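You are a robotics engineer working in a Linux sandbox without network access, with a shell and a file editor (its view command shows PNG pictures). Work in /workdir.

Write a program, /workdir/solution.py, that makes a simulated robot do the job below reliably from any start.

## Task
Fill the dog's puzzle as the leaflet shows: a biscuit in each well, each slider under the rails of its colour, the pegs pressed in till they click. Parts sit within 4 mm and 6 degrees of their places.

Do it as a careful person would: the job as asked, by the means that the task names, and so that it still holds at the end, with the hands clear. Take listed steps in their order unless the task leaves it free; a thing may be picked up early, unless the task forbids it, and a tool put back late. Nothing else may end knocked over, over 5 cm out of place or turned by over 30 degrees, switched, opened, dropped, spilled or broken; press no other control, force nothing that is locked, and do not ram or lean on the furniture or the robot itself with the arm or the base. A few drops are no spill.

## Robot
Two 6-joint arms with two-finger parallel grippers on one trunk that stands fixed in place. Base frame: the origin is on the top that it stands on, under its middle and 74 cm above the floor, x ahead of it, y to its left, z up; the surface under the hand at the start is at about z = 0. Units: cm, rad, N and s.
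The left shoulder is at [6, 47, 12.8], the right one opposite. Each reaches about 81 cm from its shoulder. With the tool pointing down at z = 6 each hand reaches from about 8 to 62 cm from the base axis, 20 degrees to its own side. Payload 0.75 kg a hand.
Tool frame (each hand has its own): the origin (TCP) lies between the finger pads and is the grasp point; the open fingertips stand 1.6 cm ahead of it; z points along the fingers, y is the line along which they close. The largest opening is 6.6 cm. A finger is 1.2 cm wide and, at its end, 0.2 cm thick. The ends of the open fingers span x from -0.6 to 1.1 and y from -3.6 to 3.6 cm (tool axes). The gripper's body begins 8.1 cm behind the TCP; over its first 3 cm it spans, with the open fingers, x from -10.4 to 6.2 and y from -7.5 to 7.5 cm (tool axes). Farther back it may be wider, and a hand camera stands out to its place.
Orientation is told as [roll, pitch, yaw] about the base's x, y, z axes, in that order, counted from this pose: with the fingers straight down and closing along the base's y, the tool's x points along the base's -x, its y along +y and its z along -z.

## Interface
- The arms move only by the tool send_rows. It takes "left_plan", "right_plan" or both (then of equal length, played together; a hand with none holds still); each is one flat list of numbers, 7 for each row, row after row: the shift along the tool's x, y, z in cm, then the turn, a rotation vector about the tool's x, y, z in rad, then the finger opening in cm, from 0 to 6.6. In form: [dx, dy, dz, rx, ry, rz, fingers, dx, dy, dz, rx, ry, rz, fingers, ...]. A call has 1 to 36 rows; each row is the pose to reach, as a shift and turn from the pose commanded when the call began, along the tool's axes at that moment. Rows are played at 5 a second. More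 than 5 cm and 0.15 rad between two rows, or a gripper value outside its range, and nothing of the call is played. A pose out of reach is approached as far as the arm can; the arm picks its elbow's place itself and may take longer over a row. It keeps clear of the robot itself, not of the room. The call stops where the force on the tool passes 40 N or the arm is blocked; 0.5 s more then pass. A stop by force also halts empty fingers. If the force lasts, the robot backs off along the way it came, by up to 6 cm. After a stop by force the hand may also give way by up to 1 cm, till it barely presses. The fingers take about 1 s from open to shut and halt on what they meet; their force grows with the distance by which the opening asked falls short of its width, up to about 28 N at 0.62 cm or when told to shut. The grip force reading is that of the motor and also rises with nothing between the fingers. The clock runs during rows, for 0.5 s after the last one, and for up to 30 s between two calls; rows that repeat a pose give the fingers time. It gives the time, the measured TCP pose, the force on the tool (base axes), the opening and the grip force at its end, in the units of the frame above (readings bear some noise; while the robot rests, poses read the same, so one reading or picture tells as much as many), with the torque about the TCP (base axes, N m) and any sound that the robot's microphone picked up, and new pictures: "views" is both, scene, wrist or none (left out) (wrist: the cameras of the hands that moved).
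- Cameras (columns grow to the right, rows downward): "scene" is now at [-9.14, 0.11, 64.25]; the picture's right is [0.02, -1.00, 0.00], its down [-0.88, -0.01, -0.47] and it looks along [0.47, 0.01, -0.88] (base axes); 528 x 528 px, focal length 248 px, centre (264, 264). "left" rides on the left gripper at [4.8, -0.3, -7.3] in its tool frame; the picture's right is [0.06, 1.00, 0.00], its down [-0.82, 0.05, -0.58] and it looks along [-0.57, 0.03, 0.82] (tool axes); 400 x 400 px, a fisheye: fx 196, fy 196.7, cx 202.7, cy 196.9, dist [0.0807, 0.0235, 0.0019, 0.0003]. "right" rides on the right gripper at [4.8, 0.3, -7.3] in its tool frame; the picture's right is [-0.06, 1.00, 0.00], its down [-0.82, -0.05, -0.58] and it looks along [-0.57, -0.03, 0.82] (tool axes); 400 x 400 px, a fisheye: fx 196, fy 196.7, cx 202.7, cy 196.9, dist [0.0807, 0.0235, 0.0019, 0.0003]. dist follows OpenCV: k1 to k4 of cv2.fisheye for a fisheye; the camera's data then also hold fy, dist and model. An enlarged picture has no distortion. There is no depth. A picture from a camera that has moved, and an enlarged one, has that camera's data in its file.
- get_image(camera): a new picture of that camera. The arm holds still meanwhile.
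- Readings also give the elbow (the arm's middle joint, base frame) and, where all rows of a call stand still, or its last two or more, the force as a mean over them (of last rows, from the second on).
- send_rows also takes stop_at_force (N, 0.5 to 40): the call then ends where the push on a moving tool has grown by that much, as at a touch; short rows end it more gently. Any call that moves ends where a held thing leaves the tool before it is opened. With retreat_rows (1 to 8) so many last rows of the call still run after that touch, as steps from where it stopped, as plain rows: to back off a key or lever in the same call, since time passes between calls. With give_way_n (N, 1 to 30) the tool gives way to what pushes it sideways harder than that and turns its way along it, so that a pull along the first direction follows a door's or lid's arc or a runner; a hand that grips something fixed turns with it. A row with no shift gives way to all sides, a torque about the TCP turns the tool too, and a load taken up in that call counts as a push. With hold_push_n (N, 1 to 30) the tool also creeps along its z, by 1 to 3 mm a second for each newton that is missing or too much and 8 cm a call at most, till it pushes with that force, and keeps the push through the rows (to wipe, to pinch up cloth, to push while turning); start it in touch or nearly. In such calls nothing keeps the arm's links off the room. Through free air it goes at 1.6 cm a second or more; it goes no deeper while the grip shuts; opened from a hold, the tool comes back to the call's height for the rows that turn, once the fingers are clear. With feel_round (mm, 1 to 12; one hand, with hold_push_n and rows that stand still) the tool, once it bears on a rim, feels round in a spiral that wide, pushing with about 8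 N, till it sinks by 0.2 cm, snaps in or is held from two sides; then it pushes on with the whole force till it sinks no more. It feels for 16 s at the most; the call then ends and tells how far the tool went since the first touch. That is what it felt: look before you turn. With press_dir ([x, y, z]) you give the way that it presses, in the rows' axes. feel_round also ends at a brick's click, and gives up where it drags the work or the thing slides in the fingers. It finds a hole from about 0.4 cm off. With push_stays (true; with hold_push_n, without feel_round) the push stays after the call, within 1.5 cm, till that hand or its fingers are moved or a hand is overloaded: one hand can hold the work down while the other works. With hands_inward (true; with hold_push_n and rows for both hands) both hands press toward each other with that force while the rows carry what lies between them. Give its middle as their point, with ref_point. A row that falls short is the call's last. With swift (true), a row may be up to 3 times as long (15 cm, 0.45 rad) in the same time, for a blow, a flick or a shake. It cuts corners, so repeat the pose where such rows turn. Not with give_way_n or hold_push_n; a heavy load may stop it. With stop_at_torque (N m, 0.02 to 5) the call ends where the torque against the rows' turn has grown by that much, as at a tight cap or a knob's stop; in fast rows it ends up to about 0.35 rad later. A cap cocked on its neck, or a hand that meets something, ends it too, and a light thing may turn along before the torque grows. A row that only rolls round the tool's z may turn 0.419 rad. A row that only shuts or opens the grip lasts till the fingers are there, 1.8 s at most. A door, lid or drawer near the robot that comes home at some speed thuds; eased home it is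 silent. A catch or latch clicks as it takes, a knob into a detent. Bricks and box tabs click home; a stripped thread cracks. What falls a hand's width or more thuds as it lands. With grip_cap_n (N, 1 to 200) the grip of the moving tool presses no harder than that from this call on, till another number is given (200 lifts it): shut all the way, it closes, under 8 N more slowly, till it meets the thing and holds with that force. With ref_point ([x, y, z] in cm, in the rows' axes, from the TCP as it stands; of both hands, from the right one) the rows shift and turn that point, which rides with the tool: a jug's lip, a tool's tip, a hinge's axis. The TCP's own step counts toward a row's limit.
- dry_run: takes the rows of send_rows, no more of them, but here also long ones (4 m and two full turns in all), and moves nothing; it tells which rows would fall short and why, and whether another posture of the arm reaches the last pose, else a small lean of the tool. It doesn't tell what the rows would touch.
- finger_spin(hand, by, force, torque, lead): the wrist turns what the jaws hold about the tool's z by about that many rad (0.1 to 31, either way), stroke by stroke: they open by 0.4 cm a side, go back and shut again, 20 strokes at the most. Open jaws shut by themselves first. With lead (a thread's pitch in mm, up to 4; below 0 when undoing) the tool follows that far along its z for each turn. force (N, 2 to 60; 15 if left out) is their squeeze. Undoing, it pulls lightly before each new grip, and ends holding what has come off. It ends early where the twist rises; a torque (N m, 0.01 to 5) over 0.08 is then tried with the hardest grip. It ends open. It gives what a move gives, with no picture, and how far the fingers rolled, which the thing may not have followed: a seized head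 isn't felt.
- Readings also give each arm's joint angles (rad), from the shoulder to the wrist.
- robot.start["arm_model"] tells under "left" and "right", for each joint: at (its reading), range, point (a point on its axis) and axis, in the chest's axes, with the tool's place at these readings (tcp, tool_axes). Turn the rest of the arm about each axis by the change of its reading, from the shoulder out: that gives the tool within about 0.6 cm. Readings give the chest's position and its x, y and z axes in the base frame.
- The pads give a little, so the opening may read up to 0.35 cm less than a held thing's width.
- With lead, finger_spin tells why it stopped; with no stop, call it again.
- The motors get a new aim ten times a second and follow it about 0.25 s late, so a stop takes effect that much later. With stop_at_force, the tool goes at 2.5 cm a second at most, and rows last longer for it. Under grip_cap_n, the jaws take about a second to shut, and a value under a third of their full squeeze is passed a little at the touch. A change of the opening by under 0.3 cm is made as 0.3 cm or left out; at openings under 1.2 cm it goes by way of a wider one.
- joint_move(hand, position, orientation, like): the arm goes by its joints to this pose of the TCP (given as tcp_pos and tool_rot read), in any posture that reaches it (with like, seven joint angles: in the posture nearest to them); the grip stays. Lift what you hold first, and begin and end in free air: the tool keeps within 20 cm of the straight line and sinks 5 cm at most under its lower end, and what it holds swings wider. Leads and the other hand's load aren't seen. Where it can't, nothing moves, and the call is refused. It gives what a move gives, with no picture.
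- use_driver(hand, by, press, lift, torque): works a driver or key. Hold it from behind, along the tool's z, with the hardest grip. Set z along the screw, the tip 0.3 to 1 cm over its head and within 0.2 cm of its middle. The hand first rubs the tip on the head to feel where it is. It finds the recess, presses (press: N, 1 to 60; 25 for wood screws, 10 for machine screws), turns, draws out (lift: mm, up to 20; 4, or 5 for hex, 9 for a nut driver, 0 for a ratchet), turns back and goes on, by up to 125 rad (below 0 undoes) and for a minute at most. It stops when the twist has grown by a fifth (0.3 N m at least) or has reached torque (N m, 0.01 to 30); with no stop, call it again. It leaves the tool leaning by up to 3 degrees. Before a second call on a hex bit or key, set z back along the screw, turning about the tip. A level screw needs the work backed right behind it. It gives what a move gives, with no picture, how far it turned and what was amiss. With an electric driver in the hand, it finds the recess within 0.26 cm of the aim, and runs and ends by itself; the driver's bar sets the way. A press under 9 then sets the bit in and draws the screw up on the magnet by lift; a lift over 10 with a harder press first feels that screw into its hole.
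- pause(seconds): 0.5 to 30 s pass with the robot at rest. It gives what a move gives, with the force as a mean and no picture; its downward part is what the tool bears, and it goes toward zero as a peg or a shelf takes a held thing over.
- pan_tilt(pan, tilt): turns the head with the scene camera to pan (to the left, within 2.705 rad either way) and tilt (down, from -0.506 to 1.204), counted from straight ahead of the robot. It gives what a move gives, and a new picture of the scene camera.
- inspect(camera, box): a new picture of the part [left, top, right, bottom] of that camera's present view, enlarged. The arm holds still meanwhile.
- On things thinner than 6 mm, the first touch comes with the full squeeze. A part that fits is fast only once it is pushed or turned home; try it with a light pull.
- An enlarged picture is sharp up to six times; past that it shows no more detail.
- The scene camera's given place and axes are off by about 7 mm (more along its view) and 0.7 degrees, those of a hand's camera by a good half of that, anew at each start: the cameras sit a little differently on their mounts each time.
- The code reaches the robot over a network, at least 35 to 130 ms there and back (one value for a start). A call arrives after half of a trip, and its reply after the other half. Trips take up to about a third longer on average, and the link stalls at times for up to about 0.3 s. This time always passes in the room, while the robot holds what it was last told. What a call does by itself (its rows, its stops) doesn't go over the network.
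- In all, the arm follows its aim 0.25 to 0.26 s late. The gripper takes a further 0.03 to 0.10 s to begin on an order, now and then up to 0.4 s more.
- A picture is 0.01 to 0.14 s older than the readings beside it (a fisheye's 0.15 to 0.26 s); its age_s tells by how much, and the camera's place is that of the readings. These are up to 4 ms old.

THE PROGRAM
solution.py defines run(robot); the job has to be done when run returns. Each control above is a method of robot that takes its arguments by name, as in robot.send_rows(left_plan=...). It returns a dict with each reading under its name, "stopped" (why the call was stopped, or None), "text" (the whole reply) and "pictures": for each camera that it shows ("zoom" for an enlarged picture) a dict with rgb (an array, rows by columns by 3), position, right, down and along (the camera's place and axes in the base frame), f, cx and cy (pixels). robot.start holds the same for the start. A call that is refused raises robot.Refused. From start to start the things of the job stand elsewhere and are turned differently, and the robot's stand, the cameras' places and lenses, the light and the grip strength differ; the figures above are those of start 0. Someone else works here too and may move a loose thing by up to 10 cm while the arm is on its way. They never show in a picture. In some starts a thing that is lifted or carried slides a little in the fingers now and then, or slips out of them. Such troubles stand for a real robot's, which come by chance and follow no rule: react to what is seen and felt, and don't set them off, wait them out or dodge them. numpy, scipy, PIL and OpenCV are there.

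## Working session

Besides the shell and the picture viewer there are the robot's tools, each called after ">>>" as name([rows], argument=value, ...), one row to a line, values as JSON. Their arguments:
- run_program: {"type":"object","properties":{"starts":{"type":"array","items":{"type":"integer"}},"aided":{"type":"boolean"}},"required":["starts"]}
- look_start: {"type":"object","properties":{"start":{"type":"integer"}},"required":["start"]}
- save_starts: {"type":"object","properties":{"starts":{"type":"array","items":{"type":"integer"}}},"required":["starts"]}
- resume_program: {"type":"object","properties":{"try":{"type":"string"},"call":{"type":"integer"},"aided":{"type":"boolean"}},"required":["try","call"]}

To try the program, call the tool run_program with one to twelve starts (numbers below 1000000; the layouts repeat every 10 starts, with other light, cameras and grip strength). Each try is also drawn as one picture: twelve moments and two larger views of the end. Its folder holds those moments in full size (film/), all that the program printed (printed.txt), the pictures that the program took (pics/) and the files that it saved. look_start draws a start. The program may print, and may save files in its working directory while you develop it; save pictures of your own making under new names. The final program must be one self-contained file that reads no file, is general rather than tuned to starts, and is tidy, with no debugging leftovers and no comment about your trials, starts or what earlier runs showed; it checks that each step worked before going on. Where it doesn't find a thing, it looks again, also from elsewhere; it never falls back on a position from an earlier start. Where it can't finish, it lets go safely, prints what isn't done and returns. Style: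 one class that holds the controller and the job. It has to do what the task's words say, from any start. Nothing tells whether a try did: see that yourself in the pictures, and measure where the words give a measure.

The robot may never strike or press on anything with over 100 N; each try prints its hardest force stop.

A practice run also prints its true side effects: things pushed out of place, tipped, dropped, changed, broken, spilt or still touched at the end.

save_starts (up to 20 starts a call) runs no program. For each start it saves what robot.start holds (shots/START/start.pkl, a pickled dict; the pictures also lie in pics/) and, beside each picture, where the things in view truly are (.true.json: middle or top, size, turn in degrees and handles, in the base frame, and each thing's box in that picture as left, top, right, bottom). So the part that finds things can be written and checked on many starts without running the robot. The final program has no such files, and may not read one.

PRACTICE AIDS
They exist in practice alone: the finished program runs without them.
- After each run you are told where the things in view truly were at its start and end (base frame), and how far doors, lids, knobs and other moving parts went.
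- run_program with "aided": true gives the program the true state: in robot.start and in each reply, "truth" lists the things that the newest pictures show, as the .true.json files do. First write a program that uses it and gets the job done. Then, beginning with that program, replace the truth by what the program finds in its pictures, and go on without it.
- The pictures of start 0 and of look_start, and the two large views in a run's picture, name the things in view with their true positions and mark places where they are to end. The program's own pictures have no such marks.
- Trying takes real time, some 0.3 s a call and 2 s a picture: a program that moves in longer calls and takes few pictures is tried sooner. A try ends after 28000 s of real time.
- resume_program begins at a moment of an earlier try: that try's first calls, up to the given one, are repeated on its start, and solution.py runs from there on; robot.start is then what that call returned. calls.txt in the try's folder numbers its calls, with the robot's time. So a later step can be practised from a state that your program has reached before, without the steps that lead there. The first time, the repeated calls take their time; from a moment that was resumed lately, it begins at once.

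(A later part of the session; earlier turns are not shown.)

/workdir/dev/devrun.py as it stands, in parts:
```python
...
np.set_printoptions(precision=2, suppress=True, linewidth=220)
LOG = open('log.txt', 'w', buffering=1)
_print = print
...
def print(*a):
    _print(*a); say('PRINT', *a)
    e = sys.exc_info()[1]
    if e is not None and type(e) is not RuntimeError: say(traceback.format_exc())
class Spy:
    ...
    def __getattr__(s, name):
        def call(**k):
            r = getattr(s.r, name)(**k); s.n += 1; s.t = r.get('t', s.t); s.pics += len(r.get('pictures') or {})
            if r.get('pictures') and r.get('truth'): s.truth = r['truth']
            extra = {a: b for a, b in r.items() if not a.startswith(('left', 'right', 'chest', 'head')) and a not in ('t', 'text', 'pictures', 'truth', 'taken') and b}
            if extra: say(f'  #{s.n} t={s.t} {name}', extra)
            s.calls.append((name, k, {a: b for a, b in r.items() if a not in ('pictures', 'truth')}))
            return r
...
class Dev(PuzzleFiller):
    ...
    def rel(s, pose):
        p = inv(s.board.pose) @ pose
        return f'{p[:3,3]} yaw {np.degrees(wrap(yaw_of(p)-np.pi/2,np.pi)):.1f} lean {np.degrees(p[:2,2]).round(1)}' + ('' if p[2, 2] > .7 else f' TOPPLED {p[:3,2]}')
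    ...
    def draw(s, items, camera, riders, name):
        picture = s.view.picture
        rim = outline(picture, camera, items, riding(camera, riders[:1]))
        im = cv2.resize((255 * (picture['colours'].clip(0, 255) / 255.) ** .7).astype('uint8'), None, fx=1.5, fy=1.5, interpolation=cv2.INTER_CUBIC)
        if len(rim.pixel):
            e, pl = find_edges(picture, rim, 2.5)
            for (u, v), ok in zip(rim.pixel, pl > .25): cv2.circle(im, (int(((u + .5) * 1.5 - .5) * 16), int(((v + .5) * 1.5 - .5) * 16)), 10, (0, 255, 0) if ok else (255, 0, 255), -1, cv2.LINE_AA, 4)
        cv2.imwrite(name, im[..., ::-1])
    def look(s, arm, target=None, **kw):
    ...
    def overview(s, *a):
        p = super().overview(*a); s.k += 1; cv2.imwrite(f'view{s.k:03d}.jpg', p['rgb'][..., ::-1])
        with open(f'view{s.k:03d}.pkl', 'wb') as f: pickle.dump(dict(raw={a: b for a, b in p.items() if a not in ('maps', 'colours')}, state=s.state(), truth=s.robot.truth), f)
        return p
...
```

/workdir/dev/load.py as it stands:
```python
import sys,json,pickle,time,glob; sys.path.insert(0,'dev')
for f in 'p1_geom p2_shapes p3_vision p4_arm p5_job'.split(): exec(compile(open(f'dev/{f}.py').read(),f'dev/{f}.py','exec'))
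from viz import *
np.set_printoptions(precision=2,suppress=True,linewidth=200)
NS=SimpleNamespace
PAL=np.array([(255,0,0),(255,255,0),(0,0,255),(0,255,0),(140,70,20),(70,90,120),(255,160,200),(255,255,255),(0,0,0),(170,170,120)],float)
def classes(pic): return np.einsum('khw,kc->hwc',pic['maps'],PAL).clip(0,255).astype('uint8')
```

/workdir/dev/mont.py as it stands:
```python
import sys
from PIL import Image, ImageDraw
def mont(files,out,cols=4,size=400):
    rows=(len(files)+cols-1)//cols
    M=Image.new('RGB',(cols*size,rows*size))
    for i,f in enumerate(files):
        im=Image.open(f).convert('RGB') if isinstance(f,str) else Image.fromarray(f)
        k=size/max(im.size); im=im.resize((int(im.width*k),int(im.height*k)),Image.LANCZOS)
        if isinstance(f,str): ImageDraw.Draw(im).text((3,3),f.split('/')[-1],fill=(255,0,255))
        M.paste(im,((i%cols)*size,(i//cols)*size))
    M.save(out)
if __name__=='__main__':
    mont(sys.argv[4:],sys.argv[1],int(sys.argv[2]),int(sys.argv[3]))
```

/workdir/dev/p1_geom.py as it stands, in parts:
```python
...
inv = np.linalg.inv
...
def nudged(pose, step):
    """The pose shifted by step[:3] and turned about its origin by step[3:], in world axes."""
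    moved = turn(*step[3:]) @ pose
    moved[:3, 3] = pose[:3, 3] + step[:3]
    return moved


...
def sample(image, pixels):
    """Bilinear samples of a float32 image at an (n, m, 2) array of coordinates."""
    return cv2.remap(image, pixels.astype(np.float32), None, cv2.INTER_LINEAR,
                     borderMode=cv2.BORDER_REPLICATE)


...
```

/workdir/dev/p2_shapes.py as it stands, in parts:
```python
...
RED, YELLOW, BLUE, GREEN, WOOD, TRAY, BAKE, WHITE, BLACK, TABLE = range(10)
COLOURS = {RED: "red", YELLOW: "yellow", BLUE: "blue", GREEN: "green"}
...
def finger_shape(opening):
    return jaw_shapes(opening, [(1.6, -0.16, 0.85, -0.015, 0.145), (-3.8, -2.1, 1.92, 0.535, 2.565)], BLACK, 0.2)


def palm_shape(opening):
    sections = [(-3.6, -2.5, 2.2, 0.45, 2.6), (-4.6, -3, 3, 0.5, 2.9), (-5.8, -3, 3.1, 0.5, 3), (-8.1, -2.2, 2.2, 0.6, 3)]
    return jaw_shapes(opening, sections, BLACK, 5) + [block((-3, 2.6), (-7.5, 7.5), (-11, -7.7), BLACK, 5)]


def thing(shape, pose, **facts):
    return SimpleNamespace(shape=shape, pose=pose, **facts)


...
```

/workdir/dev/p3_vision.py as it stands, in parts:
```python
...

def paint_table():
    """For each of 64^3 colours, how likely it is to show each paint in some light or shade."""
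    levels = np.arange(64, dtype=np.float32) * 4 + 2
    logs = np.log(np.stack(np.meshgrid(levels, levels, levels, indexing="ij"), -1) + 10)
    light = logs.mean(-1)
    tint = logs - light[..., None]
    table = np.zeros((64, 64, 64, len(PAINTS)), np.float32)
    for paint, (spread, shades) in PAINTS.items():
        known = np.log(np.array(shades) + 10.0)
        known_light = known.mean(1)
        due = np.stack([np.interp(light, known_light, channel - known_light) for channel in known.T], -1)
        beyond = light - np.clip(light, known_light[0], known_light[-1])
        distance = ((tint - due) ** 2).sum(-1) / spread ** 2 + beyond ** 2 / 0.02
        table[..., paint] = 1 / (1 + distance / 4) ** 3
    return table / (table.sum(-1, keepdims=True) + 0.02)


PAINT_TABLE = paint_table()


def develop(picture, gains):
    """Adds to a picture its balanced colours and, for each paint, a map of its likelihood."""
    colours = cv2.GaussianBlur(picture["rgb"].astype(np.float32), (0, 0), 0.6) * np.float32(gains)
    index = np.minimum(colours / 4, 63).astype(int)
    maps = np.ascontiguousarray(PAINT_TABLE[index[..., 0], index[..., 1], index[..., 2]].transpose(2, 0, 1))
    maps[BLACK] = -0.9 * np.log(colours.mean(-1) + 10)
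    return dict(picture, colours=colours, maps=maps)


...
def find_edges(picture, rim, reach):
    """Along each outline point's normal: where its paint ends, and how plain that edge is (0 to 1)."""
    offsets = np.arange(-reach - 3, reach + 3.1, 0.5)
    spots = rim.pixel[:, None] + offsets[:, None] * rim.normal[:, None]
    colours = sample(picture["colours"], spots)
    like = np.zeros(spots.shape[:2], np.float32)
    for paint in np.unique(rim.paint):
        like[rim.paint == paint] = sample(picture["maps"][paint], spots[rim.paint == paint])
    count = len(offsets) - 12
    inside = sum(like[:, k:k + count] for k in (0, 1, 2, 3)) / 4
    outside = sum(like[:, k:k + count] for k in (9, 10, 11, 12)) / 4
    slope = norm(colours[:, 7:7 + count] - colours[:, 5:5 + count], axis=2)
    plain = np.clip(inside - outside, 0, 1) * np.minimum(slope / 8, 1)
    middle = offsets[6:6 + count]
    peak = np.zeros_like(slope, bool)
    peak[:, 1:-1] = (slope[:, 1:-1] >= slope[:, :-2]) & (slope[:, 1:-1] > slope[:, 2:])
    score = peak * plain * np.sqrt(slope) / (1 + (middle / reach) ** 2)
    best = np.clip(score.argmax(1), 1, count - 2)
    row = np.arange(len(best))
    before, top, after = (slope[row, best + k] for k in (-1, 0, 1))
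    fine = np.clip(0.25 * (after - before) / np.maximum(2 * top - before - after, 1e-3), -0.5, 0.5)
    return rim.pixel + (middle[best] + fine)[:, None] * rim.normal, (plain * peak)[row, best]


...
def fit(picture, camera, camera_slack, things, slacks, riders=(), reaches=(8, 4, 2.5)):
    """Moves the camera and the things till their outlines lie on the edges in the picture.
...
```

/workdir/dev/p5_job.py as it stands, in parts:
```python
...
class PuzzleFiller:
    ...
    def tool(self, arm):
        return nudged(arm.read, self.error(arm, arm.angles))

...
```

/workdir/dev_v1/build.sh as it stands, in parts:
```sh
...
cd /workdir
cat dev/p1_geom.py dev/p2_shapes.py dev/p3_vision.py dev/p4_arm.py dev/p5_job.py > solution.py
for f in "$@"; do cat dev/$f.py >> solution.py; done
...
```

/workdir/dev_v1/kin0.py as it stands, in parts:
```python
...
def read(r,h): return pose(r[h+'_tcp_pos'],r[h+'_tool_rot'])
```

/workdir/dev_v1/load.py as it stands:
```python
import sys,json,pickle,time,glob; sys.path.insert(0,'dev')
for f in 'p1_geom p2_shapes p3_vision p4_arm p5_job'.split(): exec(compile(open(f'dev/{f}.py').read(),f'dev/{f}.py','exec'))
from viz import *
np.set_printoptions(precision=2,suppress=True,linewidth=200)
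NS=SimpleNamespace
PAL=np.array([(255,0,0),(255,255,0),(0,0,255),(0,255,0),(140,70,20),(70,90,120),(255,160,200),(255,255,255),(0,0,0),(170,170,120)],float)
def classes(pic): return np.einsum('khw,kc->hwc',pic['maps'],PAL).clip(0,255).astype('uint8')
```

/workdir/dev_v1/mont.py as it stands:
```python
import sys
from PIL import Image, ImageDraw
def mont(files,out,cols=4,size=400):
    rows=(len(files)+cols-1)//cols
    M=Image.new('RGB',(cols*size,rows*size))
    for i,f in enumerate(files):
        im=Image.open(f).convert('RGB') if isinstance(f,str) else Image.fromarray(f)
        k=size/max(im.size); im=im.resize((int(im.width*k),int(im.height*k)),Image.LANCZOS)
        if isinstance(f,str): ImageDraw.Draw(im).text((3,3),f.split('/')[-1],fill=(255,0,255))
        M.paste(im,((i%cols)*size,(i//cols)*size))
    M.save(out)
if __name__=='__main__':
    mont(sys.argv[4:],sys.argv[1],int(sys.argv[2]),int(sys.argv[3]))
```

```bash
cd /workdir; L=runs/014_start9/log.txt; sed -n 139,216p $L | cut -c1-330
```

```text
  move #144 l  to [-5.4  31.86  9.99] off [ 0.12  0.09 -0.  ] [-0.2 -0.  -0. ] F [ 2. -3.  0.] lag [  6. -34.   2.  -2.  -4.  12.]
look 39 #145 left corr [-0.01  0.1   0.09] [-0.2 -0.1  0.1] all 0.56/101 brd 0.48 | slider 0.97 at [-5.32 31.83  1.03] yaw 4.5 lean [0.1 0.2] | est-true [-0.39  0.1   0.13] z [0.9, 3.9] tyaw 4 tilt 0
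== pick slider t=206.1 #145 tilt 0.60 z-axis [-0.17 -0.56 -0.81] y-axis [ 0.99 -0.1  -0.14] open 4.20 room 2.61
  move #146 l  to [-5.18 32.1   5.83] off [-0.05  0.04  0.13] [-0.  -0.6 -0.2] F [ 2. -0.  2.] lag [-1. 10. -1.  5. -1. -3.]
look 40 #147 left corr [ 0.11  0.16 -0.2 ] [ 0.5 -0.7 -0.2] all 0.53/137 brd 0.35 | slider 0.43 at [-5.3  31.71  0.91] yaw 4.4 lean [ 0.5 -3.3] | est-true [-0.36 -0.11  0.  ] z [0.9, 3.9] tyaw 4 tilt 0
  settle 1 left [0.01 0.04 0.03] [ 0.2 -0.1 -0.2]
  move #149 l  to [-5.14 31.81  3.72] off [-0.   -0.05  0.09] [-0.1 -0.2 -0.2] F [1. 0. 4.] lag [ 2.  5.  2.  6. -5. -3.]
  grip [  0. 200.] -> 2.15 33.1
  move #151 l T to [-5.15 31.75  5.36] off [-0.08  0.05  0.1 ] [-0.   0.1  0.1] F [ 0. -2. -4.] lag [  3. -26. -12.   3.  -1.   4.] load [-5.64 31.75  2.62] w 2.09
  move #152 l  to [ 4.   -9.8  10.05] off [-0.16  0.12 -0.89] [1.1 0.5 0.4] F [-4.  7. -0.] lag [  1.  -3. -13.   6.  -8.  -4.] load [ 3.8  -9.84  6.31] w 2.09
look 41 #153 left corr [-0.12  0.08 -0.06] [-0.3  0.3 -0.2] all 0.79/230 brd 0.82 | load 0.59 w=2.09 hand [ 1.46 -0.01  2.36] 29.7 at [ 3.63 -9.71  6.34] yaw 2.5 lean [1.5 3.8] | est-true [0.09 0.06 0.03] z [6.0, 9.5] tyaw 6 tilt 4
  move #154 l  to [  3.97 -10.1    6.43] off [-0.07  0.1  -0.4 ] [0.3 0.6 0.1] F [-4.  9. -1.] lag [  3.  -2. -19.  -4.   3.  -3.] load [ 3.89 -9.89  3.26] w 2.09
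  settle 4 left [ 0.01  0.02 -0.11] [-0.2 -0.1  0.1]
look 42 #159 left corr [-0.   -0.04  0.01] [-0.1 -0.1  0.1] all 0.63/244 brd 0.64 | load 0.56 w=2.06 hand [ 1.45 -0.01  2.33] 29.2 at [  3.98 -10.06   3.8 ] yaw -0.1 lean [-0.2  0.4] | est-true [ 0.07 -0.   -0.  ] z [3.5, 7.0] tyaw 3 tilt 5
  move #160 l T to [  3.98 -10.13   5.05] off [ 0.14 -0.13  0.68] [-0.9 -0.2 -0.2] F [-1. -1. 11.] lag [ 2.  4.  0. -5. -1.  7.] load [  4.16 -10.16   2.98] w 2.06
  move #161 l T to [  3.98 -10.13   5.05] off [ 0.05 -0.18  0.67] [-0.5 -0.2 -0.3] F [  4. -10.   2.] lag [  3. -31.  20.  -0. -18.   6.] load [  4.07 -10.2    2.97] w 2.06
  move #162 l T to [  4.04 -10.3    7.32] off [-0.07 -0.03 -0.31] [-0.  0. -0.] F [ 1. -0. -3.] lag [  2. -32. -16.   1.   3.   4.] load [  4.01 -10.23   4.26] w 2.06
  move #163 l  to [  3.98 -10.13   9.94] off [-0.01 -0.02  0.11] [-0.2 -0.  -0. ] F [  5. -12.   1.] lag [  2. -29. -12.   0.  -2.   3.] load [  3.99 -10.03   7.3 ] w 2.06
look 43 #164 left corr [ 0.01  0.06 -0.05] [-0.1  0.2 -0.1] all 0.84/213 brd 0.88 | load 0.59 w=2.06 hand [ 1.42 -0.02  2.39] 28.1 at [  3.99 -10.03   7.22] yaw 1.4 lean [0.9 1.4] | est-true [0.1  0.06 0.02] z [7.1, 10.4] tyaw 4 tilt 4
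  move #165 l  to [  3.95 -10.13   6.44] off [-0.04  0.03 -0.37] [ 0.5  0.2 -0.2] F [ 1. -1.  2.] lag [  3.  -8.  13.  -0. -17.  -2.] load [ 3.95 -9.95  3.29] w 2.03
  settle 1 left [-0.07  0.    0.13] [-0.3  0.   0.2]
look 44 #167 left corr [-0.01 -0.08  0.11] [-0.1 -0.2  0.1] all 0.68/243 brd 0.68 | load 0.54 w=2.03 hand [ 1.44 -0.02  2.37] 28.3 at [  4.07 -10.07   3.65] yaw -0.3 lean [-0.1 -0.4] | est-true [0.05 0.06 0.05] z [3.3, 6.8] tyaw 2 tilt 5
  settle 1 left [-0.03  0.07 -0.04] [-0.5 -0.2 -0. ]
  move #169 l T to [  3.95 -10.14   5.07] off [-0.09 -0.14  0.59] [-0.8 -0.4 -0.5] F [  5. -11.   2.] lag [  1. -25.   0.   0.  -4.   9.] load [  3.95 -10.18   2.89] w 2.03
  move #170 l T to [  3.95 -10.14   5.07] off [-0.12 -0.21  0.32] [-0.8 -0.4 -0.8] F [  5. -13.   1.] lag [  1. -29.   4.  -4.  -2.  20.] load [  3.92 -10.26   2.62] w 2.03
  move #171 l T to [ 3.95 -8.74  5.24] off [-0.11 -0.24  0.12] [-0.7 -0.2 -0.1] F [  5. -14.  -1.] lag [ -4. -31.   4.  -1.   1.   3.] load [ 3.92 -8.88  2.58] w 2.03
  move #172 l T to [ 3.95 -6.74  5.24] off [-0.15 -0.21  0.04] [-0.5  0.4  0.3] F [  4. -10.   0.] lag [ -3. -33.  11.  -5.  -8.  -5.] load [ 3.85 -6.85  2.51] w 2.03
  move #173 l T to [ 3.95 -4.74  5.24] off [-0.17 -0.19  0.06] [-0.7  0.6  1.1] F [  4. -12.  -0.] lag [ -4. -30.   0.  -5.   3. -18.] load [ 3.82 -4.83  2.53] w 2.03
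  move #174 l T to [ 3.95 -3.44  5.24] off [-0.23 -0.14  0.02] [-0.6  0.4  0.6] F [ 2. -8.  0.] lag [ -4. -30.  -0.  -6.   1. -10.] load [ 3.77 -3.49  2.49] w 2.03
  grip [3.2] -> 3.22 0.1
  move #176 l  to [ 3.86 -1.4   9.2 ] off [-0.02  0.1  -0.26] [ 0.  -0.  -0.1] F [ 3. -6. -0.] lag [ -1. -32.  -0.  -1.   3.   5.]
look 45 #177 left corr [0. 0. 0.] [0. 0. 0.] all 0.34/312 brd 0.36 | slider 0.85 at [ 3.84 -3.37  2.47] yaw 1.9 lean [ 0.6 -0.1] | est-true [-0.05  2.53  0.07] z [2.4, 5.4] tyaw -1 tilt 0
  move #178 l  to [ 3.83 32.52 10.  ] off [-0.08  0.06 -0.15] [-0.1  0.1  0.1] F [ 1. -2. -2.] lag [ -0. -32.  -3.  -0.   5.   4.]
look 46 #179 left corr [0. 0. 0.] [0. 0. 0.] all 0.45/14 brd 0.45 | slider 0.97 at [ 3.72 32.62  0.86] yaw 4.7 lean [ 0.9 -0.2] | est-true [-2.95  2.91 -0.04] z [0.9, 3.9] tyaw 0 tilt 0
== pick slider t=261.4 #179 tilt 0.44 z-axis [ 0.   -0.42 -0.91] y-axis [ 1.  0. -0.] open 4.20 room 12.66
  move #180 l  to [ 3.74 32.72  5.71] off [ 0.26 -0.12  0.26] [-0.3 -0.8  0.1] F [0. 0. 3.] lag [ 1.  1.  2.  3. -5.  2.]
look 47 #181 left corr [0. 0. 0.] [0. 0. 0.] all 0.21/74 brd 0.21 | slider 0.88 at [ 3.74 32.15  0.68] yaw 4.5 lean [ 0.  -1.3] | est-true [-2.96  2.42 -0.22] z [0.9, 3.9] tyaw 0 tilt 0
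  settle 2 left [0.17 0.01 0.04] [ 0.  -0.2  0.1]
  move #184 l  to [ 3.72 32.2   3.52] off [ 0.12 -0.06  0.07] [ 0.1 -0.1  0.4] F [0. 1. 5.] lag [ -1.  -0.   6.   9.  -6. -11.]
  grip [  0. 200.] -> 2.06 33.5
  move #186 l T to [ 3.85 32.13  5.18] off [ 0.03  0.06 -0.18] [0.1 0.1 0.2] F [-0.  0. -4.] lag [  1. -37. -11.  -3.   8.   6.] load [ 3.92 32.23  2.1 ] w 2.06
  move #187 l  to [-4.   -9.97 10.1 ] off [-0.07  0.18 -0.76] [0.8 0.5 0.1] F [-2. 10. -1.] lag [  4.  -5. -17.  -4.   3.   2.] load [-4.11 -9.79  6.44] w 2.06
look 48 #188 left corr [0. 0. 0.] [0. 0. 0.] all 0.25/225 brd 0.23 | load 0.90 w=2.06 hand [1.22 0.   2.25] 21.4 at [-4.11 -9.62  6.78] yaw 0.6 lean [1.1 3.1] | est-true [0.32 1.86 0.08] z [6.7, 9.7] tyaw -4 tilt 1
PRINT Trying again: the slider or the puzzle isn't where it should be
== put down
  move #189 l  to [-4.08 -9.8  12.95] off [-0.05  0.07 -0.28] [ 0.3  0.1 -0.1] F [  2. -10.  -1.] lag [  3. -33.  -1.  -3.  -5.   4.] load [-4.13 -9.78 10.11] w 2.06
look 49 #190 left corr [0. 0. 0.] [0. 0. 0.] all 0.32/203 brd 0.30 | load 0.87 w=2.06 hand [1.26 0.   2.24] 23.2 at [-4.14 -9.74 10.1 ] yaw 16.6 lean [-1.5  6.3] | est-true [0.42 1.83 0.09] z [9.7, 13.3] tyaw 12 tilt 5
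  move #191 l  to [-17.6   26.32   4.57] off [-0.09 -0.12  0.11] [-0.5  0.4 -0.1] F [1. 1. 2.] lag [ 4.  5.  1. -6. -0.  7.] load [-17.96  26.24   2.13] w 2.06
look 50 #192 left corr [0. 0. 0.] [0. 0. 0.] all 0.00/0 brd 0.00 | load 0.92 w=2.06 hand [ 1.23 -0.02  2.25] 21.4 at [-17.93  26.21   2.13] yaw 77.7 lean [-1.2  1.7] | est-true [-2.46  1.06  0.13] z [1.9, 5.1] tyaw 73 tilt 2
  settle 1 left [ 0.07 -0.13  0.18] [ 0.1 -0.1 -0.1]
  move #194 l T to [-17.6   26.32   2.37] off [-0.01 -0.14  0.31] [-0.1 -0.3 -0.1] F [-4.  1. 16.] lag [ -3.   7.   5.  -3. -11.   5.] load [-17.82  26.21   0.12] w 2.06
  grip [3.2] -> 3.25 0.1
  move #196 l  to [-19.34  26.59   6.81] off [-0.11  0.01 -0.04] [ 0.1  0.2 -0.3] F [ 1. -0. -4.] lag [  2. -32. -14.   2.   5.   0.]
  move #197 l  to [ 3.55 45.57 24.47] off [-0.1  -0.11  0.18] [-0.3 -0.1 -0.1] F [ 0. -1. -2.] lag [ -2. -28. -11.  -0.   1.  -3.]
survey 51 #201 board [23.02 -3.36] -0.2 wall 56.0 seated 7 s3 0.86 [-15.4  25.   -0. ] | p 0.75 [  5.5 -25.    0.9] | p 0.74 [  5.5 -33.    0.9] | p 0.71 [ 12.  -25.    0.9] | p 0.69 [ 12.  -33.    0.9]
  move #202 l  to [-15.43  25.    10.  ] off [0.01 0.01 0.14] [ 0.2 -0.   0.1] F [-0.  0.  2.] lag [ 3. -0.  3. -2. -8. -2.]
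look 52 #203 left corr [-0.09  0.22 -0.08] [-0.2  0.1  0.3] all 0.50/119 brd 0.50 | slider 0.94 at [-15.62  25.37   0.05] yaw 73.4 lean [-0.1 -0.7] | est-true [-0.23  0.25  0.05] z [0.0, 3.0] tyaw 73 tilt 0
== pick slider t=306.6 #203 tilt 0.35 z-axis [ 0.33 -0.1  -0.94] y-axis [0.29 0.96 0.  ] open 4.20 room 7.69
  move #204 l  to [-15.65  25.35   4.89] off [-0.15 -0.04  0.12] [-0.1  0.3  0.1] F [-0. -0.  3.] lag [  1.   5.   4. -10.  -6.   4.]
look 53 #205 left corr [0. 0. 0.] [0. 0. 0.] all 0.78/17 brd 0.78 | slider 0.96 at [-15.48  25.52   0.03] yaw 73.7 lean [ 0.9 -0.8] | est-true [-0.06  0.4   0.03] z [0.0, 3.0] tyaw 73 tilt 0
  settle 1 left [ 0.09 -0.08  0.02] [-0.1 -0.   0.2]
  move #207 l  to [-15.46  25.49   2.88] off [ 0.08 -0.1   0.04] [ 0.3  0.  -0.3] F [-0. -0.  3.] lag [  1.  -1.   8. -11. -10.  17.]
  grip [  0. 200.] -> 2.06 32.9
  move #209 l T to [-15.35  25.48   4.38] off [-0.07 -0.08 -0.1 ] [-0.2 -0.1  0.2] F [-1. -1. -4.] lag [ -2. -36. -11.   4.   6. -12.] load [-15.55  25.43   1.53] w 2.06
  move #210 l  to [ -4.   -10.08   9.95] off [-0.06  0.03 -0.59] [0.5 0.1 0.2] F [-2.  8. -2.] lag [ -2.  -4. -15.   2.   5.  -7.] load [-4.06 -9.95  6.61] w 2.06
look 54 #211 left corr [ 0.02 -0.11 -0.01] [-0.1 -0.4  0.2] all 0.74/221 brd 0.79 | load 0.95 w=2.06 hand [0.92 0.02 2.58] 17.6 at [ -4.   -10.17   6.61] yaw 0.1 lean [0.2 2. ] | est-true [ 0.1  -0.12  0.01] z [6.6, 9.7] tyaw 0 tilt 1
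  move #212 l  to [ -4.04 -10.1    6.39] off [ 0.16  0.02 -0.38] [ 0.2 -0.5 -0.2] F [ 1. -2.  2.] lag [ 2. -5.  2.  0. -1. -2.] load [-3.81 -9.97  3.28] w 2.06
  settle 2 left [-0.03 -0.04 -0.04] [-0.3  0.   0. ]
look 55 #215 left corr [ 0.03 -0.01 -0.05] [-0.2  0.2 -0.1] all 0.61/229 brd 0.65 | load 0.91 w=2.06 hand [ 0.93 -0.    2.54] 17.7 at [-3.98 -9.96  3.67] yaw 0.0 lean [-0.4 -0.3] | est-true [ 0.11 -0.06 -0.03] z [3.6, 6.9] tyaw 0 tilt 2
  move #216 l T to [ -3.99 -10.11   5.01] off [-0.06 -0.08  0.07] [-0.1 -0.2 -0.2] F [ 1. -4. 12.] lag [-0. -4.  5.  7. -3. -4.] load [ -4.04 -10.08   2.37] w 2.06
  move #217 l T to [-3.99 -8.71  4.93] off [-0.03 -0.    0.15] [ 0.1  0.1 -0.1] F [ 2. -9.  2.] lag [ -1. -32.   9.   2. -12.  -3.] load [-4.04 -8.6   2.37] w 2.06
  move #218 l T to [-3.99 -6.71  4.93] off [-0.05 -0.03  0.16] [ 0.   0.1 -0. ] F [ 1. -8.  1.] lag [ -2. -32.   7.   3.  -9.  -5.] load [-4.05 -6.63  2.38] w 2.06
  move #219 l T to [-3.99 -4.71  4.93] off [-0.02 -0.01  0.14] [-0.1 -0.1  0.1] F [ 2. -8. -0.] lag [ -2. -30.   3.   6.  -5.  -8.] load [-4.02 -4.62  2.37] w 2.06
  move #220 l T to [-3.99 -3.41  4.93] off [-0.02 -0.22  0.17] [-0.6 -0.   0.1] F [  3. -11.  -0.] lag [ -2. -32.   6.   1.   2.  -6.] load [-4.02 -3.55  2.39] w 2.06
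  grip [3.2] -> 3.19 0.2
  move #222 l  to [-3.99 -2.21  9.38] off [ 0.   0.  -0.2] [ 0.5 -0.1 -0.1] F [ 2. -6. -0.] lag [ -2. -37.   9.   5.  -4.  -5.]
look 56 #223 left corr [-0.02 -0.08 -0.06] [ 0.2 -0.1  0.1] all 0.78/292 brd 0.80 | slider 0.81 at [-4.04 -3.64  2.42] yaw 0.3 lean [-0.  -0.3] | est-true [-0.04 -0.05  0.02] z [2.4, 5.4] tyaw 0 tilt 0
  move #224 l  to [ 7.38 42.84 24.44] off [-0.08  0.01 -0.14] [ 0.3 -0.2  0.4] F [ 4. -1.  1.] lag [ -8. -30.  -1.   3.   4.  -4.]
```

```bash
cd /workdir; R=runs/014_start9; python dev/mont.py /tmp/m.jpg 3 600 $R/look040.jpg $R/look041.jpg $R/look044.jpg
```

```text
(no output)
```

View /tmp/m.jpg

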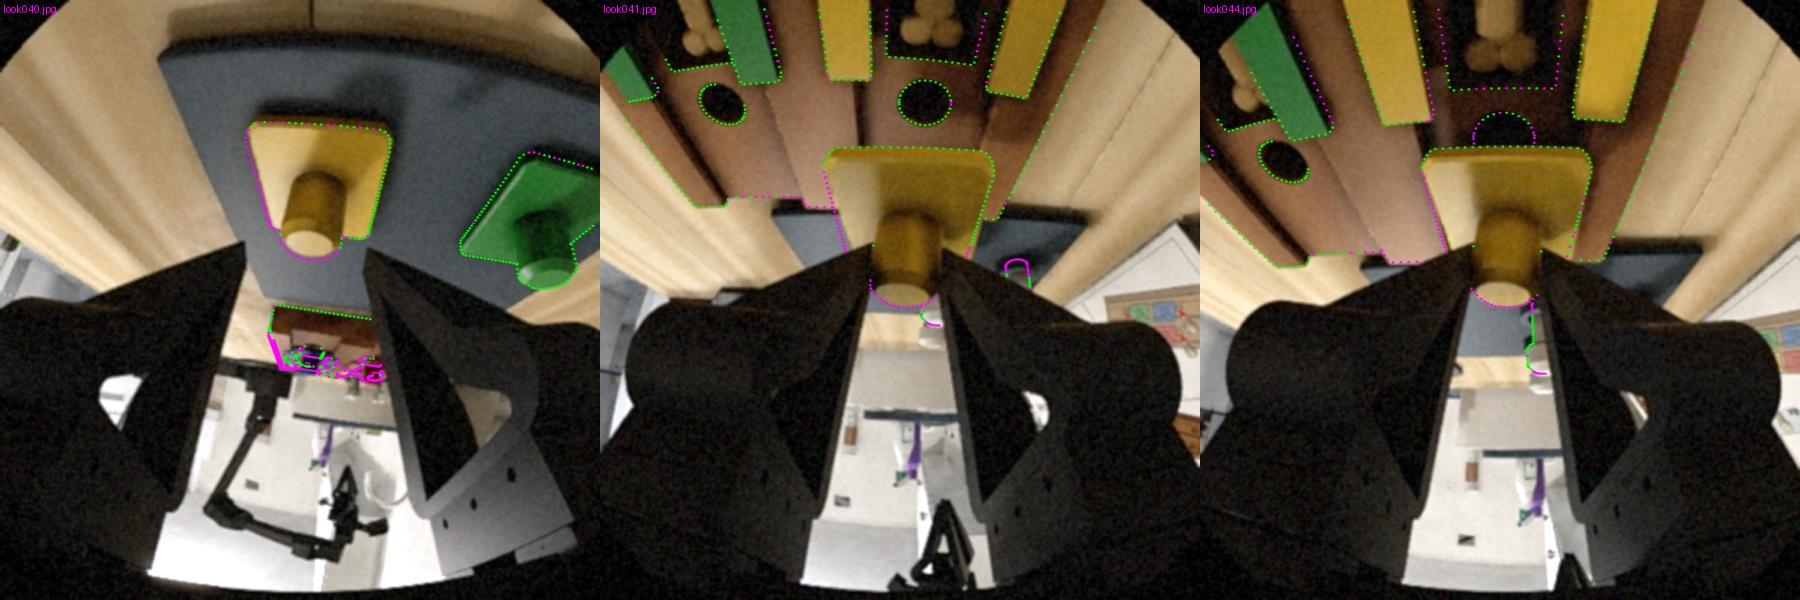

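```bash
cd /workdir; cp -r dev dev_v2; python - <<'E'
p='dev/p3_vision.py'; s=open(p).read()
def rep(a,b):
    global s
    assert s.count(a)==1,(s.count(a),a)
    s=s.replace(a,b)
rep('''def paint_table():
    """For each of 64^3 colours, how likely it is to show each paint in some light or shade."""
    levels = np.arange(64, dtype=np.float32) * 4 + 2
    logs''','''def paint_table(gloss):
    """For each of 64^3 colours, how well it fits each paint in some light or shade, with this much white added."""
    levels = np.sqrt(np.maximum((np.arange(64, dtype=np.float32) * 4 + 2) ** 2 - gloss ** 2, 0))
    logs''')
rep('''    return table / (table.sum(-1, keepdims=True) + 0.02)


PAINT_TABLE = paint_table()
''','''    return table


MATT = paint_table(0)
GLOSSY = np.max([paint_table(gloss) for gloss in (0, 20, 30, 40, 52, 65, 80, 95, 110, 130)], axis=0)
''')
rep('''    """Adds to a picture its balanced colours and, for each paint, a map of its likelihood."""''','''    """Adds to a picture its balanced colours and, for each paint, maps of where it is and where gloss may hide it."""''')
rep('''    index = np.minimum(colours / 4, 63).astype(int)
    maps = np.ascontiguousarray(PAINT_TABLE[index[..., 0], index[..., 1], index[..., 2]].transpose(2, 0, 1))
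    maps[BLACK] = -0.9 * np.log(colours.mean(-1) + 10)
    return dict(picture, colours=colours, maps=maps)''','''    index = tuple(np.minimum(colours / 4, 63).astype(int).transpose(2, 0, 1))
    maps, glossy = (np.ascontiguousarray(table[index].transpose(2, 0, 1)) for table in (MATT, GLOSSY))
    maps /= maps.sum(0) + 0.02
    maps[BLACK] = -0.9 * np.log(colours.mean(-1) + 10)
    return dict(picture, colours=colours, maps=maps, glossy=0.7 * glossy / (glossy + 0.1))''')
rep('''    like = np.zeros(spots.shape[:2], np.float32)
    for paint in np.unique(rim.paint):
        like[rim.paint == paint] = sample(picture["maps"][paint], spots[rim.paint == paint])
    count = len(offsets) - 12
    inside = sum(like[:, k:k + count] for k in (0, 1, 2, 3)) / 4
    outside = sum(like[:, k:k + count] for k in (9, 10, 11, 12)) / 4
''','''    like = np.zeros((2, *spots.shape[:2]), np.float32)
    for paint in np.unique(rim.paint):
        like[:, rim.paint == paint] = [sample(picture[key][paint], spots[rim.paint == paint]) for key in ("maps", "glossy")]
    count = len(offsets) - 12
    inside = sum(like[..., k:k + count] for k in (0, 1, 2, 3)) / 4
    outside = sum(like[..., k:k + count] for k in (9, 10, 11, 12)) / 4
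''')
rep('''np.clip(inside - outside, 0, 1) * np''','''np.clip((inside - outside).max(0), 0, 1) * np''')
open(p,'w').write(s)
p='dev/devrun.py'; s=open(p).read()
rep("('maps', 'colours')","('maps', 'colours', 'glossy')")
open(p,'w').write(s)
E
cat > dev/relook.py <<'E'
exec(open('dev/load.py').read())
import io,os,builtins
src=open('dev/devrun.py').read().replace("open('log.txt', 'w', buffering=1)","sys.stdout"); exec(src)
def restore(f):
    d=pickle.load(open(f,'rb')); st=pickle.loads(d['state']); n=f.split('start')[1].split('/')[0]
    s=Dev.__new__(Dev); vars(s).update(st); s.robot=NS(n=0,t=0,truth=d['truth'],get_image=lambda camera:{'pictures':{camera:d['raw']}})
    return s,st,d
def relook(f):
    s,st,d=restore(f); s.k=int(f[-7:-4])-1; cwd=os.getcwd(); os.makedirs('/tmp/re',exist_ok=True); os.chdir('/tmp/re')
    try: s.look(st['arm'],st['target'])
    finally: os.chdir(cwd)
    return s
if __name__=='__main__':
    for k in sys.argv[2:]: relook(f'runs/{sys.argv[1]}/look{int(k):03d}.pkl')
E
cat > /tmp/px.py <<'E'
exec(open('dev/relook.py').read().split("if __name__")[0])
s,st,d=restore('runs/014_start9/look044.pkl'); p=develop(d['raw'],st['arm'].gains)
for u,v in ((205,195),(160,115),(175,140),(215,125),(120,140),(130,155),(240,60)): print(p['colours'][v,u].round(),p['maps'][:,v,u].round(1),p['glossy'][:,v,u].round(1))
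E
time python /tmp/px.py;  python dev/relook.py 014_start9 39 40 41 42 43 44 45 54 55 56| cut -c1-260
```

```text
[172. 136.  75.] [ 0.   0.   0.   0.   0.3  0.   0.5  0.  -4.4  0.2] [0.1 0.4 0.  0.1 0.5 0.  0.6 0.  0.  0.4]
PRINT [172. 136.  75.] [ 0.   0.   0.   0.   0.3  0.   0.5  0.  -4.4  0.2] [0.1 0.4 0.  0.1 0.5 0.  0.6 0.  0.  0.4]
[178. 145.  88.] [ 0.   0.   0.   0.   0.2  0.   0.2  0.  -4.5  0.5] [0.1 0.5 0.  0.1 0.5 0.  0.6 0.1 0.  0.6]
PRINT [178. 145.  88.] [ 0.   0.   0.   0.   0.2  0.   0.2  0.  -4.5  0.5] [0.1 0.5 0.  0.1 0.5 0.  0.6 0.1 0.  0.6]
[197. 168. 115.] [ 0.   0.   0.   0.   0.   0.   0.   0.  -4.6  0.9] [0.1 0.6 0.  0.1 0.5 0.  0.6 0.2 0.  0.6]
PRINT [197. 168. 115.] [ 0.   0.   0.   0.   0.   0.   0.   0.  -4.6  0.9] [0.1 0.6 0.  0.1 0.5 0.  0.6 0.2 0.  0.6]
[96. 62.  9.] [ 0.   0.8  0.   0.   0.   0.   0.   0.  -3.8  0. ] [0.5 0.5 0.  0.  0.  0.  0.  0.  0.6 0. ]
PRINT [96. 62.  9.] [ 0.   0.8  0.   0.   0.   0.   0.   0.  -3.8  0. ] [0.5 0.5 0.  0.  0.  0.  0.  0.  0.6 0. ]
[140. 100.  73.] [ 0.   0.   0.   0.1  0.4  0.   0.   0.1 -4.3  0.3] [0.5 0.2 0.  0.2 0.6 0.  0.6 0.2 0.  0.5]
PRINT [140. 100.  73.] [ 0.   0.   0.   0.1  0.4  0.   0.   0.1 -4.3  0.3] [0.5 0.2 0.  0.2 0.6 0.  0.6 0.2 0.  0.5]
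[162. 120.  91.] [ 0.   0.   0.   0.   0.3  0.   0.   0.1 -4.4  0.5] [0.3 0.1 0.  0.1 0.6 0.  0.5 0.2 0.  0.5]
PRINT [162. 120.  91.] [ 0.   0.   0.   0.   0.3  0.   0.   0.1 -4.4  0.5] [0.3 0.1 0.  0.1 0.6 0.  0.5 0.2 0.  0.5]
[12.  5.  3.] [ 0.   0.   0.   0.1  0.1  0.   0.   0.  -2.5  0. ] [0.  0.  0.  0.1 0.1 0.  0.  0.  0.6 0. ]
PRINT [12.  5.  3.] [ 0.   0.   0.   0.1  0.1  0.   0.   0.  -2.5  0. ] [0.  0.  0.  0.1 0.1 0.  0.  0.  0.6 0. ]
look 39 #0 left corr [-0.01  0.1   0.08] [-0.2 -0.1  0.1] all 0.57/101 brd 0.49 | slider 0.97 at [-5.31 31.83  1.02] yaw 4.6 lean [0.1 0.2] | est-true [-0.38  0.1   0.12] z [0.9, 3.9] tyaw 4 tilt 0
look 40 #0 left corr [ 0.1   0.18 -0.22] [ 0.4 -0.8 -0.2] all 0.62/136 brd 0.50 | slider 0.71 at [-5.21 31.53  0.65] yaw 4.3 lean [-0.4 -2.2] | est-true [-0.3  -0.26 -0.25] z [0.9, 3.9] tyaw 4 tilt 0
look 41 #0 left corr [-0.13  0.04 -0.09] [ 0.1  0.3 -0.2] all 0.83/230 brd 0.87 | load 0.73 w=2.09 hand [1.44 0.01 2.41] 29.2 at [ 3.65 -9.78  6.27] yaw 2.9 lean [1.2 3.9] | est-true [ 0.1  -0.01 -0.04] z [6.0, 9.5] tyaw 6 tilt 4
look 42 #0 left corr [ 0.   -0.07 -0.04] [ 0.3 -0.1  0. ] all 0.68/242 brd 0.68 | load 0.72 w=2.06 hand [1.48 0.01 2.39] 30.4 at [  4.   -10.08   3.7 ] yaw 0.3 lean [-0.8 -1.2] | est-true [ 0.07 -0.06 -0.1 ] z [3.5, 7.0] tyaw 3 tilt 5
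look 43 #0 left corr [ 0.01  0.04 -0.06] [ 0.1  0.2 -0.1] all 0.86/212 brd 0.90 | load 0.75 w=2.06 hand [ 1.43 -0.02  2.41] 28.3 at [  3.99 -10.05   7.19] yaw 1.3 lean [0.8 1.1] | est-true [ 0.1   0.03 -0.01] z [7.1, 10.4] tyaw 4 tilt 4
look 44 #0 left corr [-0.01 -0.1   0.08] [ 0.2 -0.2  0.1] all 0.72/245 brd 0.73 | load 0.71 w=2.03 hand [ 1.45 -0.    2.4 ] 28.8 at [  4.09 -10.08   3.59] yaw 0.1 lean [-0.7 -1.2] | est-true [ 0.05  0.04 -0.01] z [3.3, 6.8] tyaw 2 tilt 5
look 45 #0 left corr [0. 0. 0.] [0. 0. 0.] all 0.37/312 brd 0.40 | slider 0.85 at [ 3.84 -3.37  2.47] yaw 1.9 lean [ 0.6 -0.1] | est-true [-0.05  2.53  0.07] z [2.4, 5.4] tyaw -1 tilt 0
look 54 #0 left corr [ 0.02 -0.11 -0.01] [-0.1 -0.4  0.2] all 0.75/221 brd 0.79 | load 0.95 w=2.06 hand [0.92 0.02 2.58] 17.6 at [ -4.   -10.17   6.61] yaw 0.1 lean [0.2 2. ] | est-true [ 0.1  -0.12  0.01] z [6.6, 9.7] tyaw 0 tilt 1
look 55 #0 left corr [ 0.03 -0.01 -0.06] [-0.2  0.2 -0. ] all 0.62/229 brd 0.66 | load 0.91 w=2.06 hand [ 0.93 -0.    2.54] 17.7 at [-3.98 -9.96  3.66] yaw 0.0 lean [-0.4 -0.3] | est-true [ 0.11 -0.06 -0.04] z [3.6, 6.9] tyaw 0 tilt 2
look 56 #0 left corr [-0.02 -0.09 -0.06] [ 0.2 -0.1  0.1] all 0.79/293 brd 0.81 | slider 0.84 at [-4.04 -3.65  2.42] yaw -0.0 lean [-0.   0.1] | est-true [-0.04 -0.05  0.02] z [2.4, 5.4] tyaw 0 tilt 0
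real	0m1.602s
user	0m1.470s
sys	0m0.265s
```

```bash
cd /workdir; sed -i 's/^exec(src)/exec(src)/; s/; exec(src)$/; exec(src); print=builtins.print/' dev/relook.py; cat > /tmp/f1.py <<'E'
exec(open('dev/relook.py').read().split("if __name__")[0])
for k in (41,44,55):
    s=relook(f'runs/014_start9/look{k:03d}.pkl'); arm=s.arms[0]; part=arm.load; pic=s.view.picture; tool=s.tool(arm)
    print([ (t['name'],t['centre'],t['yaw'],t['tilt'],t['size'] if 'size' in t else '') for t in s.robot.truth if 'dog' in t['name'] or (COLOURS[part.paint]+' slider') in t['name']])
    blinds=[thing(finger_shape(arm.width - 0.1) + palm_shape(arm.width - 0.1), inv(arm.mount))]
    rng=np.random.default_rng(0)
    for i in range(5):
        g=nudged(part.pose,np.r_[0,0,0,rng.normal(0,.05,3)*(i>0)])
        for _ in range(3): f=fit(pic,arm.mount,[0]*6,[thing(part.shape,g)],[(.4,.3,.4,.3,.3,.3)],blinds,(6,3,2.5)); g=f.poses[0]
        print('  ',round(f.share[0],2),g[:3,3],s.rel(tool@g))
    if k==44:
        part.pose=g; s.draw([thing(part.shape,g)],arm.mount,blinds,'/tmp/a.jpg')
        im=cv2.imread('/tmp/a.jpg')[120:340,190:420]; raw=(255*(pic['colours'].clip(0,255)/255)**.7).astype('uint8')[80:227,127:280,::-1]
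        cv2.imwrite('/tmp/m.jpg',np.hstack([cv2.resize(im,(805,770),interpolation=cv2.INTER_CUBIC),cv2.resize(raw,(805,770),interpolation=cv2.INTER_CUBIC)]))
E
python /tmp/f1.py | cut -c1-250
```

```text
look 41 #0 left corr [-0.13  0.04 -0.09] [ 0.1  0.3 -0.2] all 0.83/230 brd 0.87 | load 0.73 w=2.09 hand [1.44 0.01 2.41] 29.2 at [ 3.65 -9.78  6.27] yaw 2.9 lean [1.2 3.9] | est-true [ 0.1  -0.01 -0.04] z [6.0, 9.5] tyaw 6 tilt 4
[('dog puzzle board', [22.7, -5.5, 1.7], -94.0, 0, [27.0, 17.0, 3.5]), ('yellow slider', [25.6, -15.4, 7.8], -88.0, 4, [6.0, 4.6, 3.0])]
   0.74 [1.5  0.13 2.37] [ 3.78 -9.71  6.28] yaw 6.7 lean [-3.7  2. ]
   0.75 [1.5  0.13 2.37] [ 3.78 -9.71  6.28] yaw 6.6 lean [-3.7  2. ]
   0.75 [1.5  0.13 2.37] [ 3.78 -9.71  6.27] yaw 6.6 lean [-3.5  2. ]
   0.74 [1.49 0.13 2.37] [ 3.78 -9.71  6.28] yaw 6.7 lean [-3.7  2.1]
   0.74 [1.5  0.13 2.37] [ 3.78 -9.71  6.27] yaw 6.6 lean [-3.5  1.9]
look 44 #0 left corr [-0.01 -0.1   0.08] [ 0.2 -0.2  0.1] all 0.72/245 brd 0.73 | load 0.71 w=2.03 hand [ 1.45 -0.    2.4 ] 28.8 at [  4.09 -10.08   3.59] yaw 0.1 lean [-0.7 -1.2] | est-true [ 0.05  0.04 -0.01] z [3.3, 6.8] tyaw 2 tilt 5
[('dog puzzle board', [22.7, -5.5, 1.7], -94.0, 0, [27.0, 17.0, 3.5]), ('yellow slider', [26.0, -15.9, 5.1], -92.0, 5, [6.0, 4.6, 3.0])]
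   0.72 [1.47 0.1  2.37] [  4.19 -10.06   3.61] yaw 2.8 lean [-4.7 -1.5]
   0.72 [1.47 0.1  2.37] [  4.19 -10.06   3.61] yaw 2.7 lean [-4.6 -1.4]
   0.72 [1.47 0.1  2.37] [  4.19 -10.06   3.61] yaw 2.8 lean [-4.7 -1.5]
   0.72 [1.47 0.1  2.37] [  4.19 -10.06   3.61] yaw 2.8 lean [-4.7 -1.5]
   0.72 [1.47 0.1  2.37] [  4.19 -10.06   3.61] yaw 2.8 lean [-4.7 -1.5]
look 55 #0 left corr [ 0.03 -0.01 -0.06] [-0.2  0.2 -0. ] all 0.62/229 brd 0.66 | load 0.91 w=2.06 hand [ 0.93 -0.    2.54] 17.7 at [-3.98 -9.96  3.66] yaw 0.0 lean [-0.4 -0.3] | est-true [ 0.11 -0.06 -0.04] z [3.6, 6.9] tyaw 0 tilt 2
[('dog puzzle board', [22.3, -3.2, 1.7], -90.0, 0, [27.0, 17.0, 3.5]), ('green slider', [18.2, -13.1, 5.2], -90.0, 2, [6.0, 4.6, 3.0])]
   0.91 [ 0.93 -0.    2.56] [-3.98 -9.95  3.65] yaw 0.0 lean [-0.7 -0.6]
   0.91 [ 0.93 -0.    2.55] [-3.98 -9.95  3.66] yaw 0.0 lean [-0.6 -0.6]
   0.91 [0.94 0.   2.56] [-3.97 -9.95  3.65] yaw 0.0 lean [-0.7 -0.7]
   0.91 [ 0.94 -0.    2.56] [-3.98 -9.95  3.64] yaw 0.1 lean [-0.7 -1.1]
   0.93 [0.93 0.   2.56] [-3.98 -9.96  3.65] yaw 0.2 lean [-0.9 -0.3]
```

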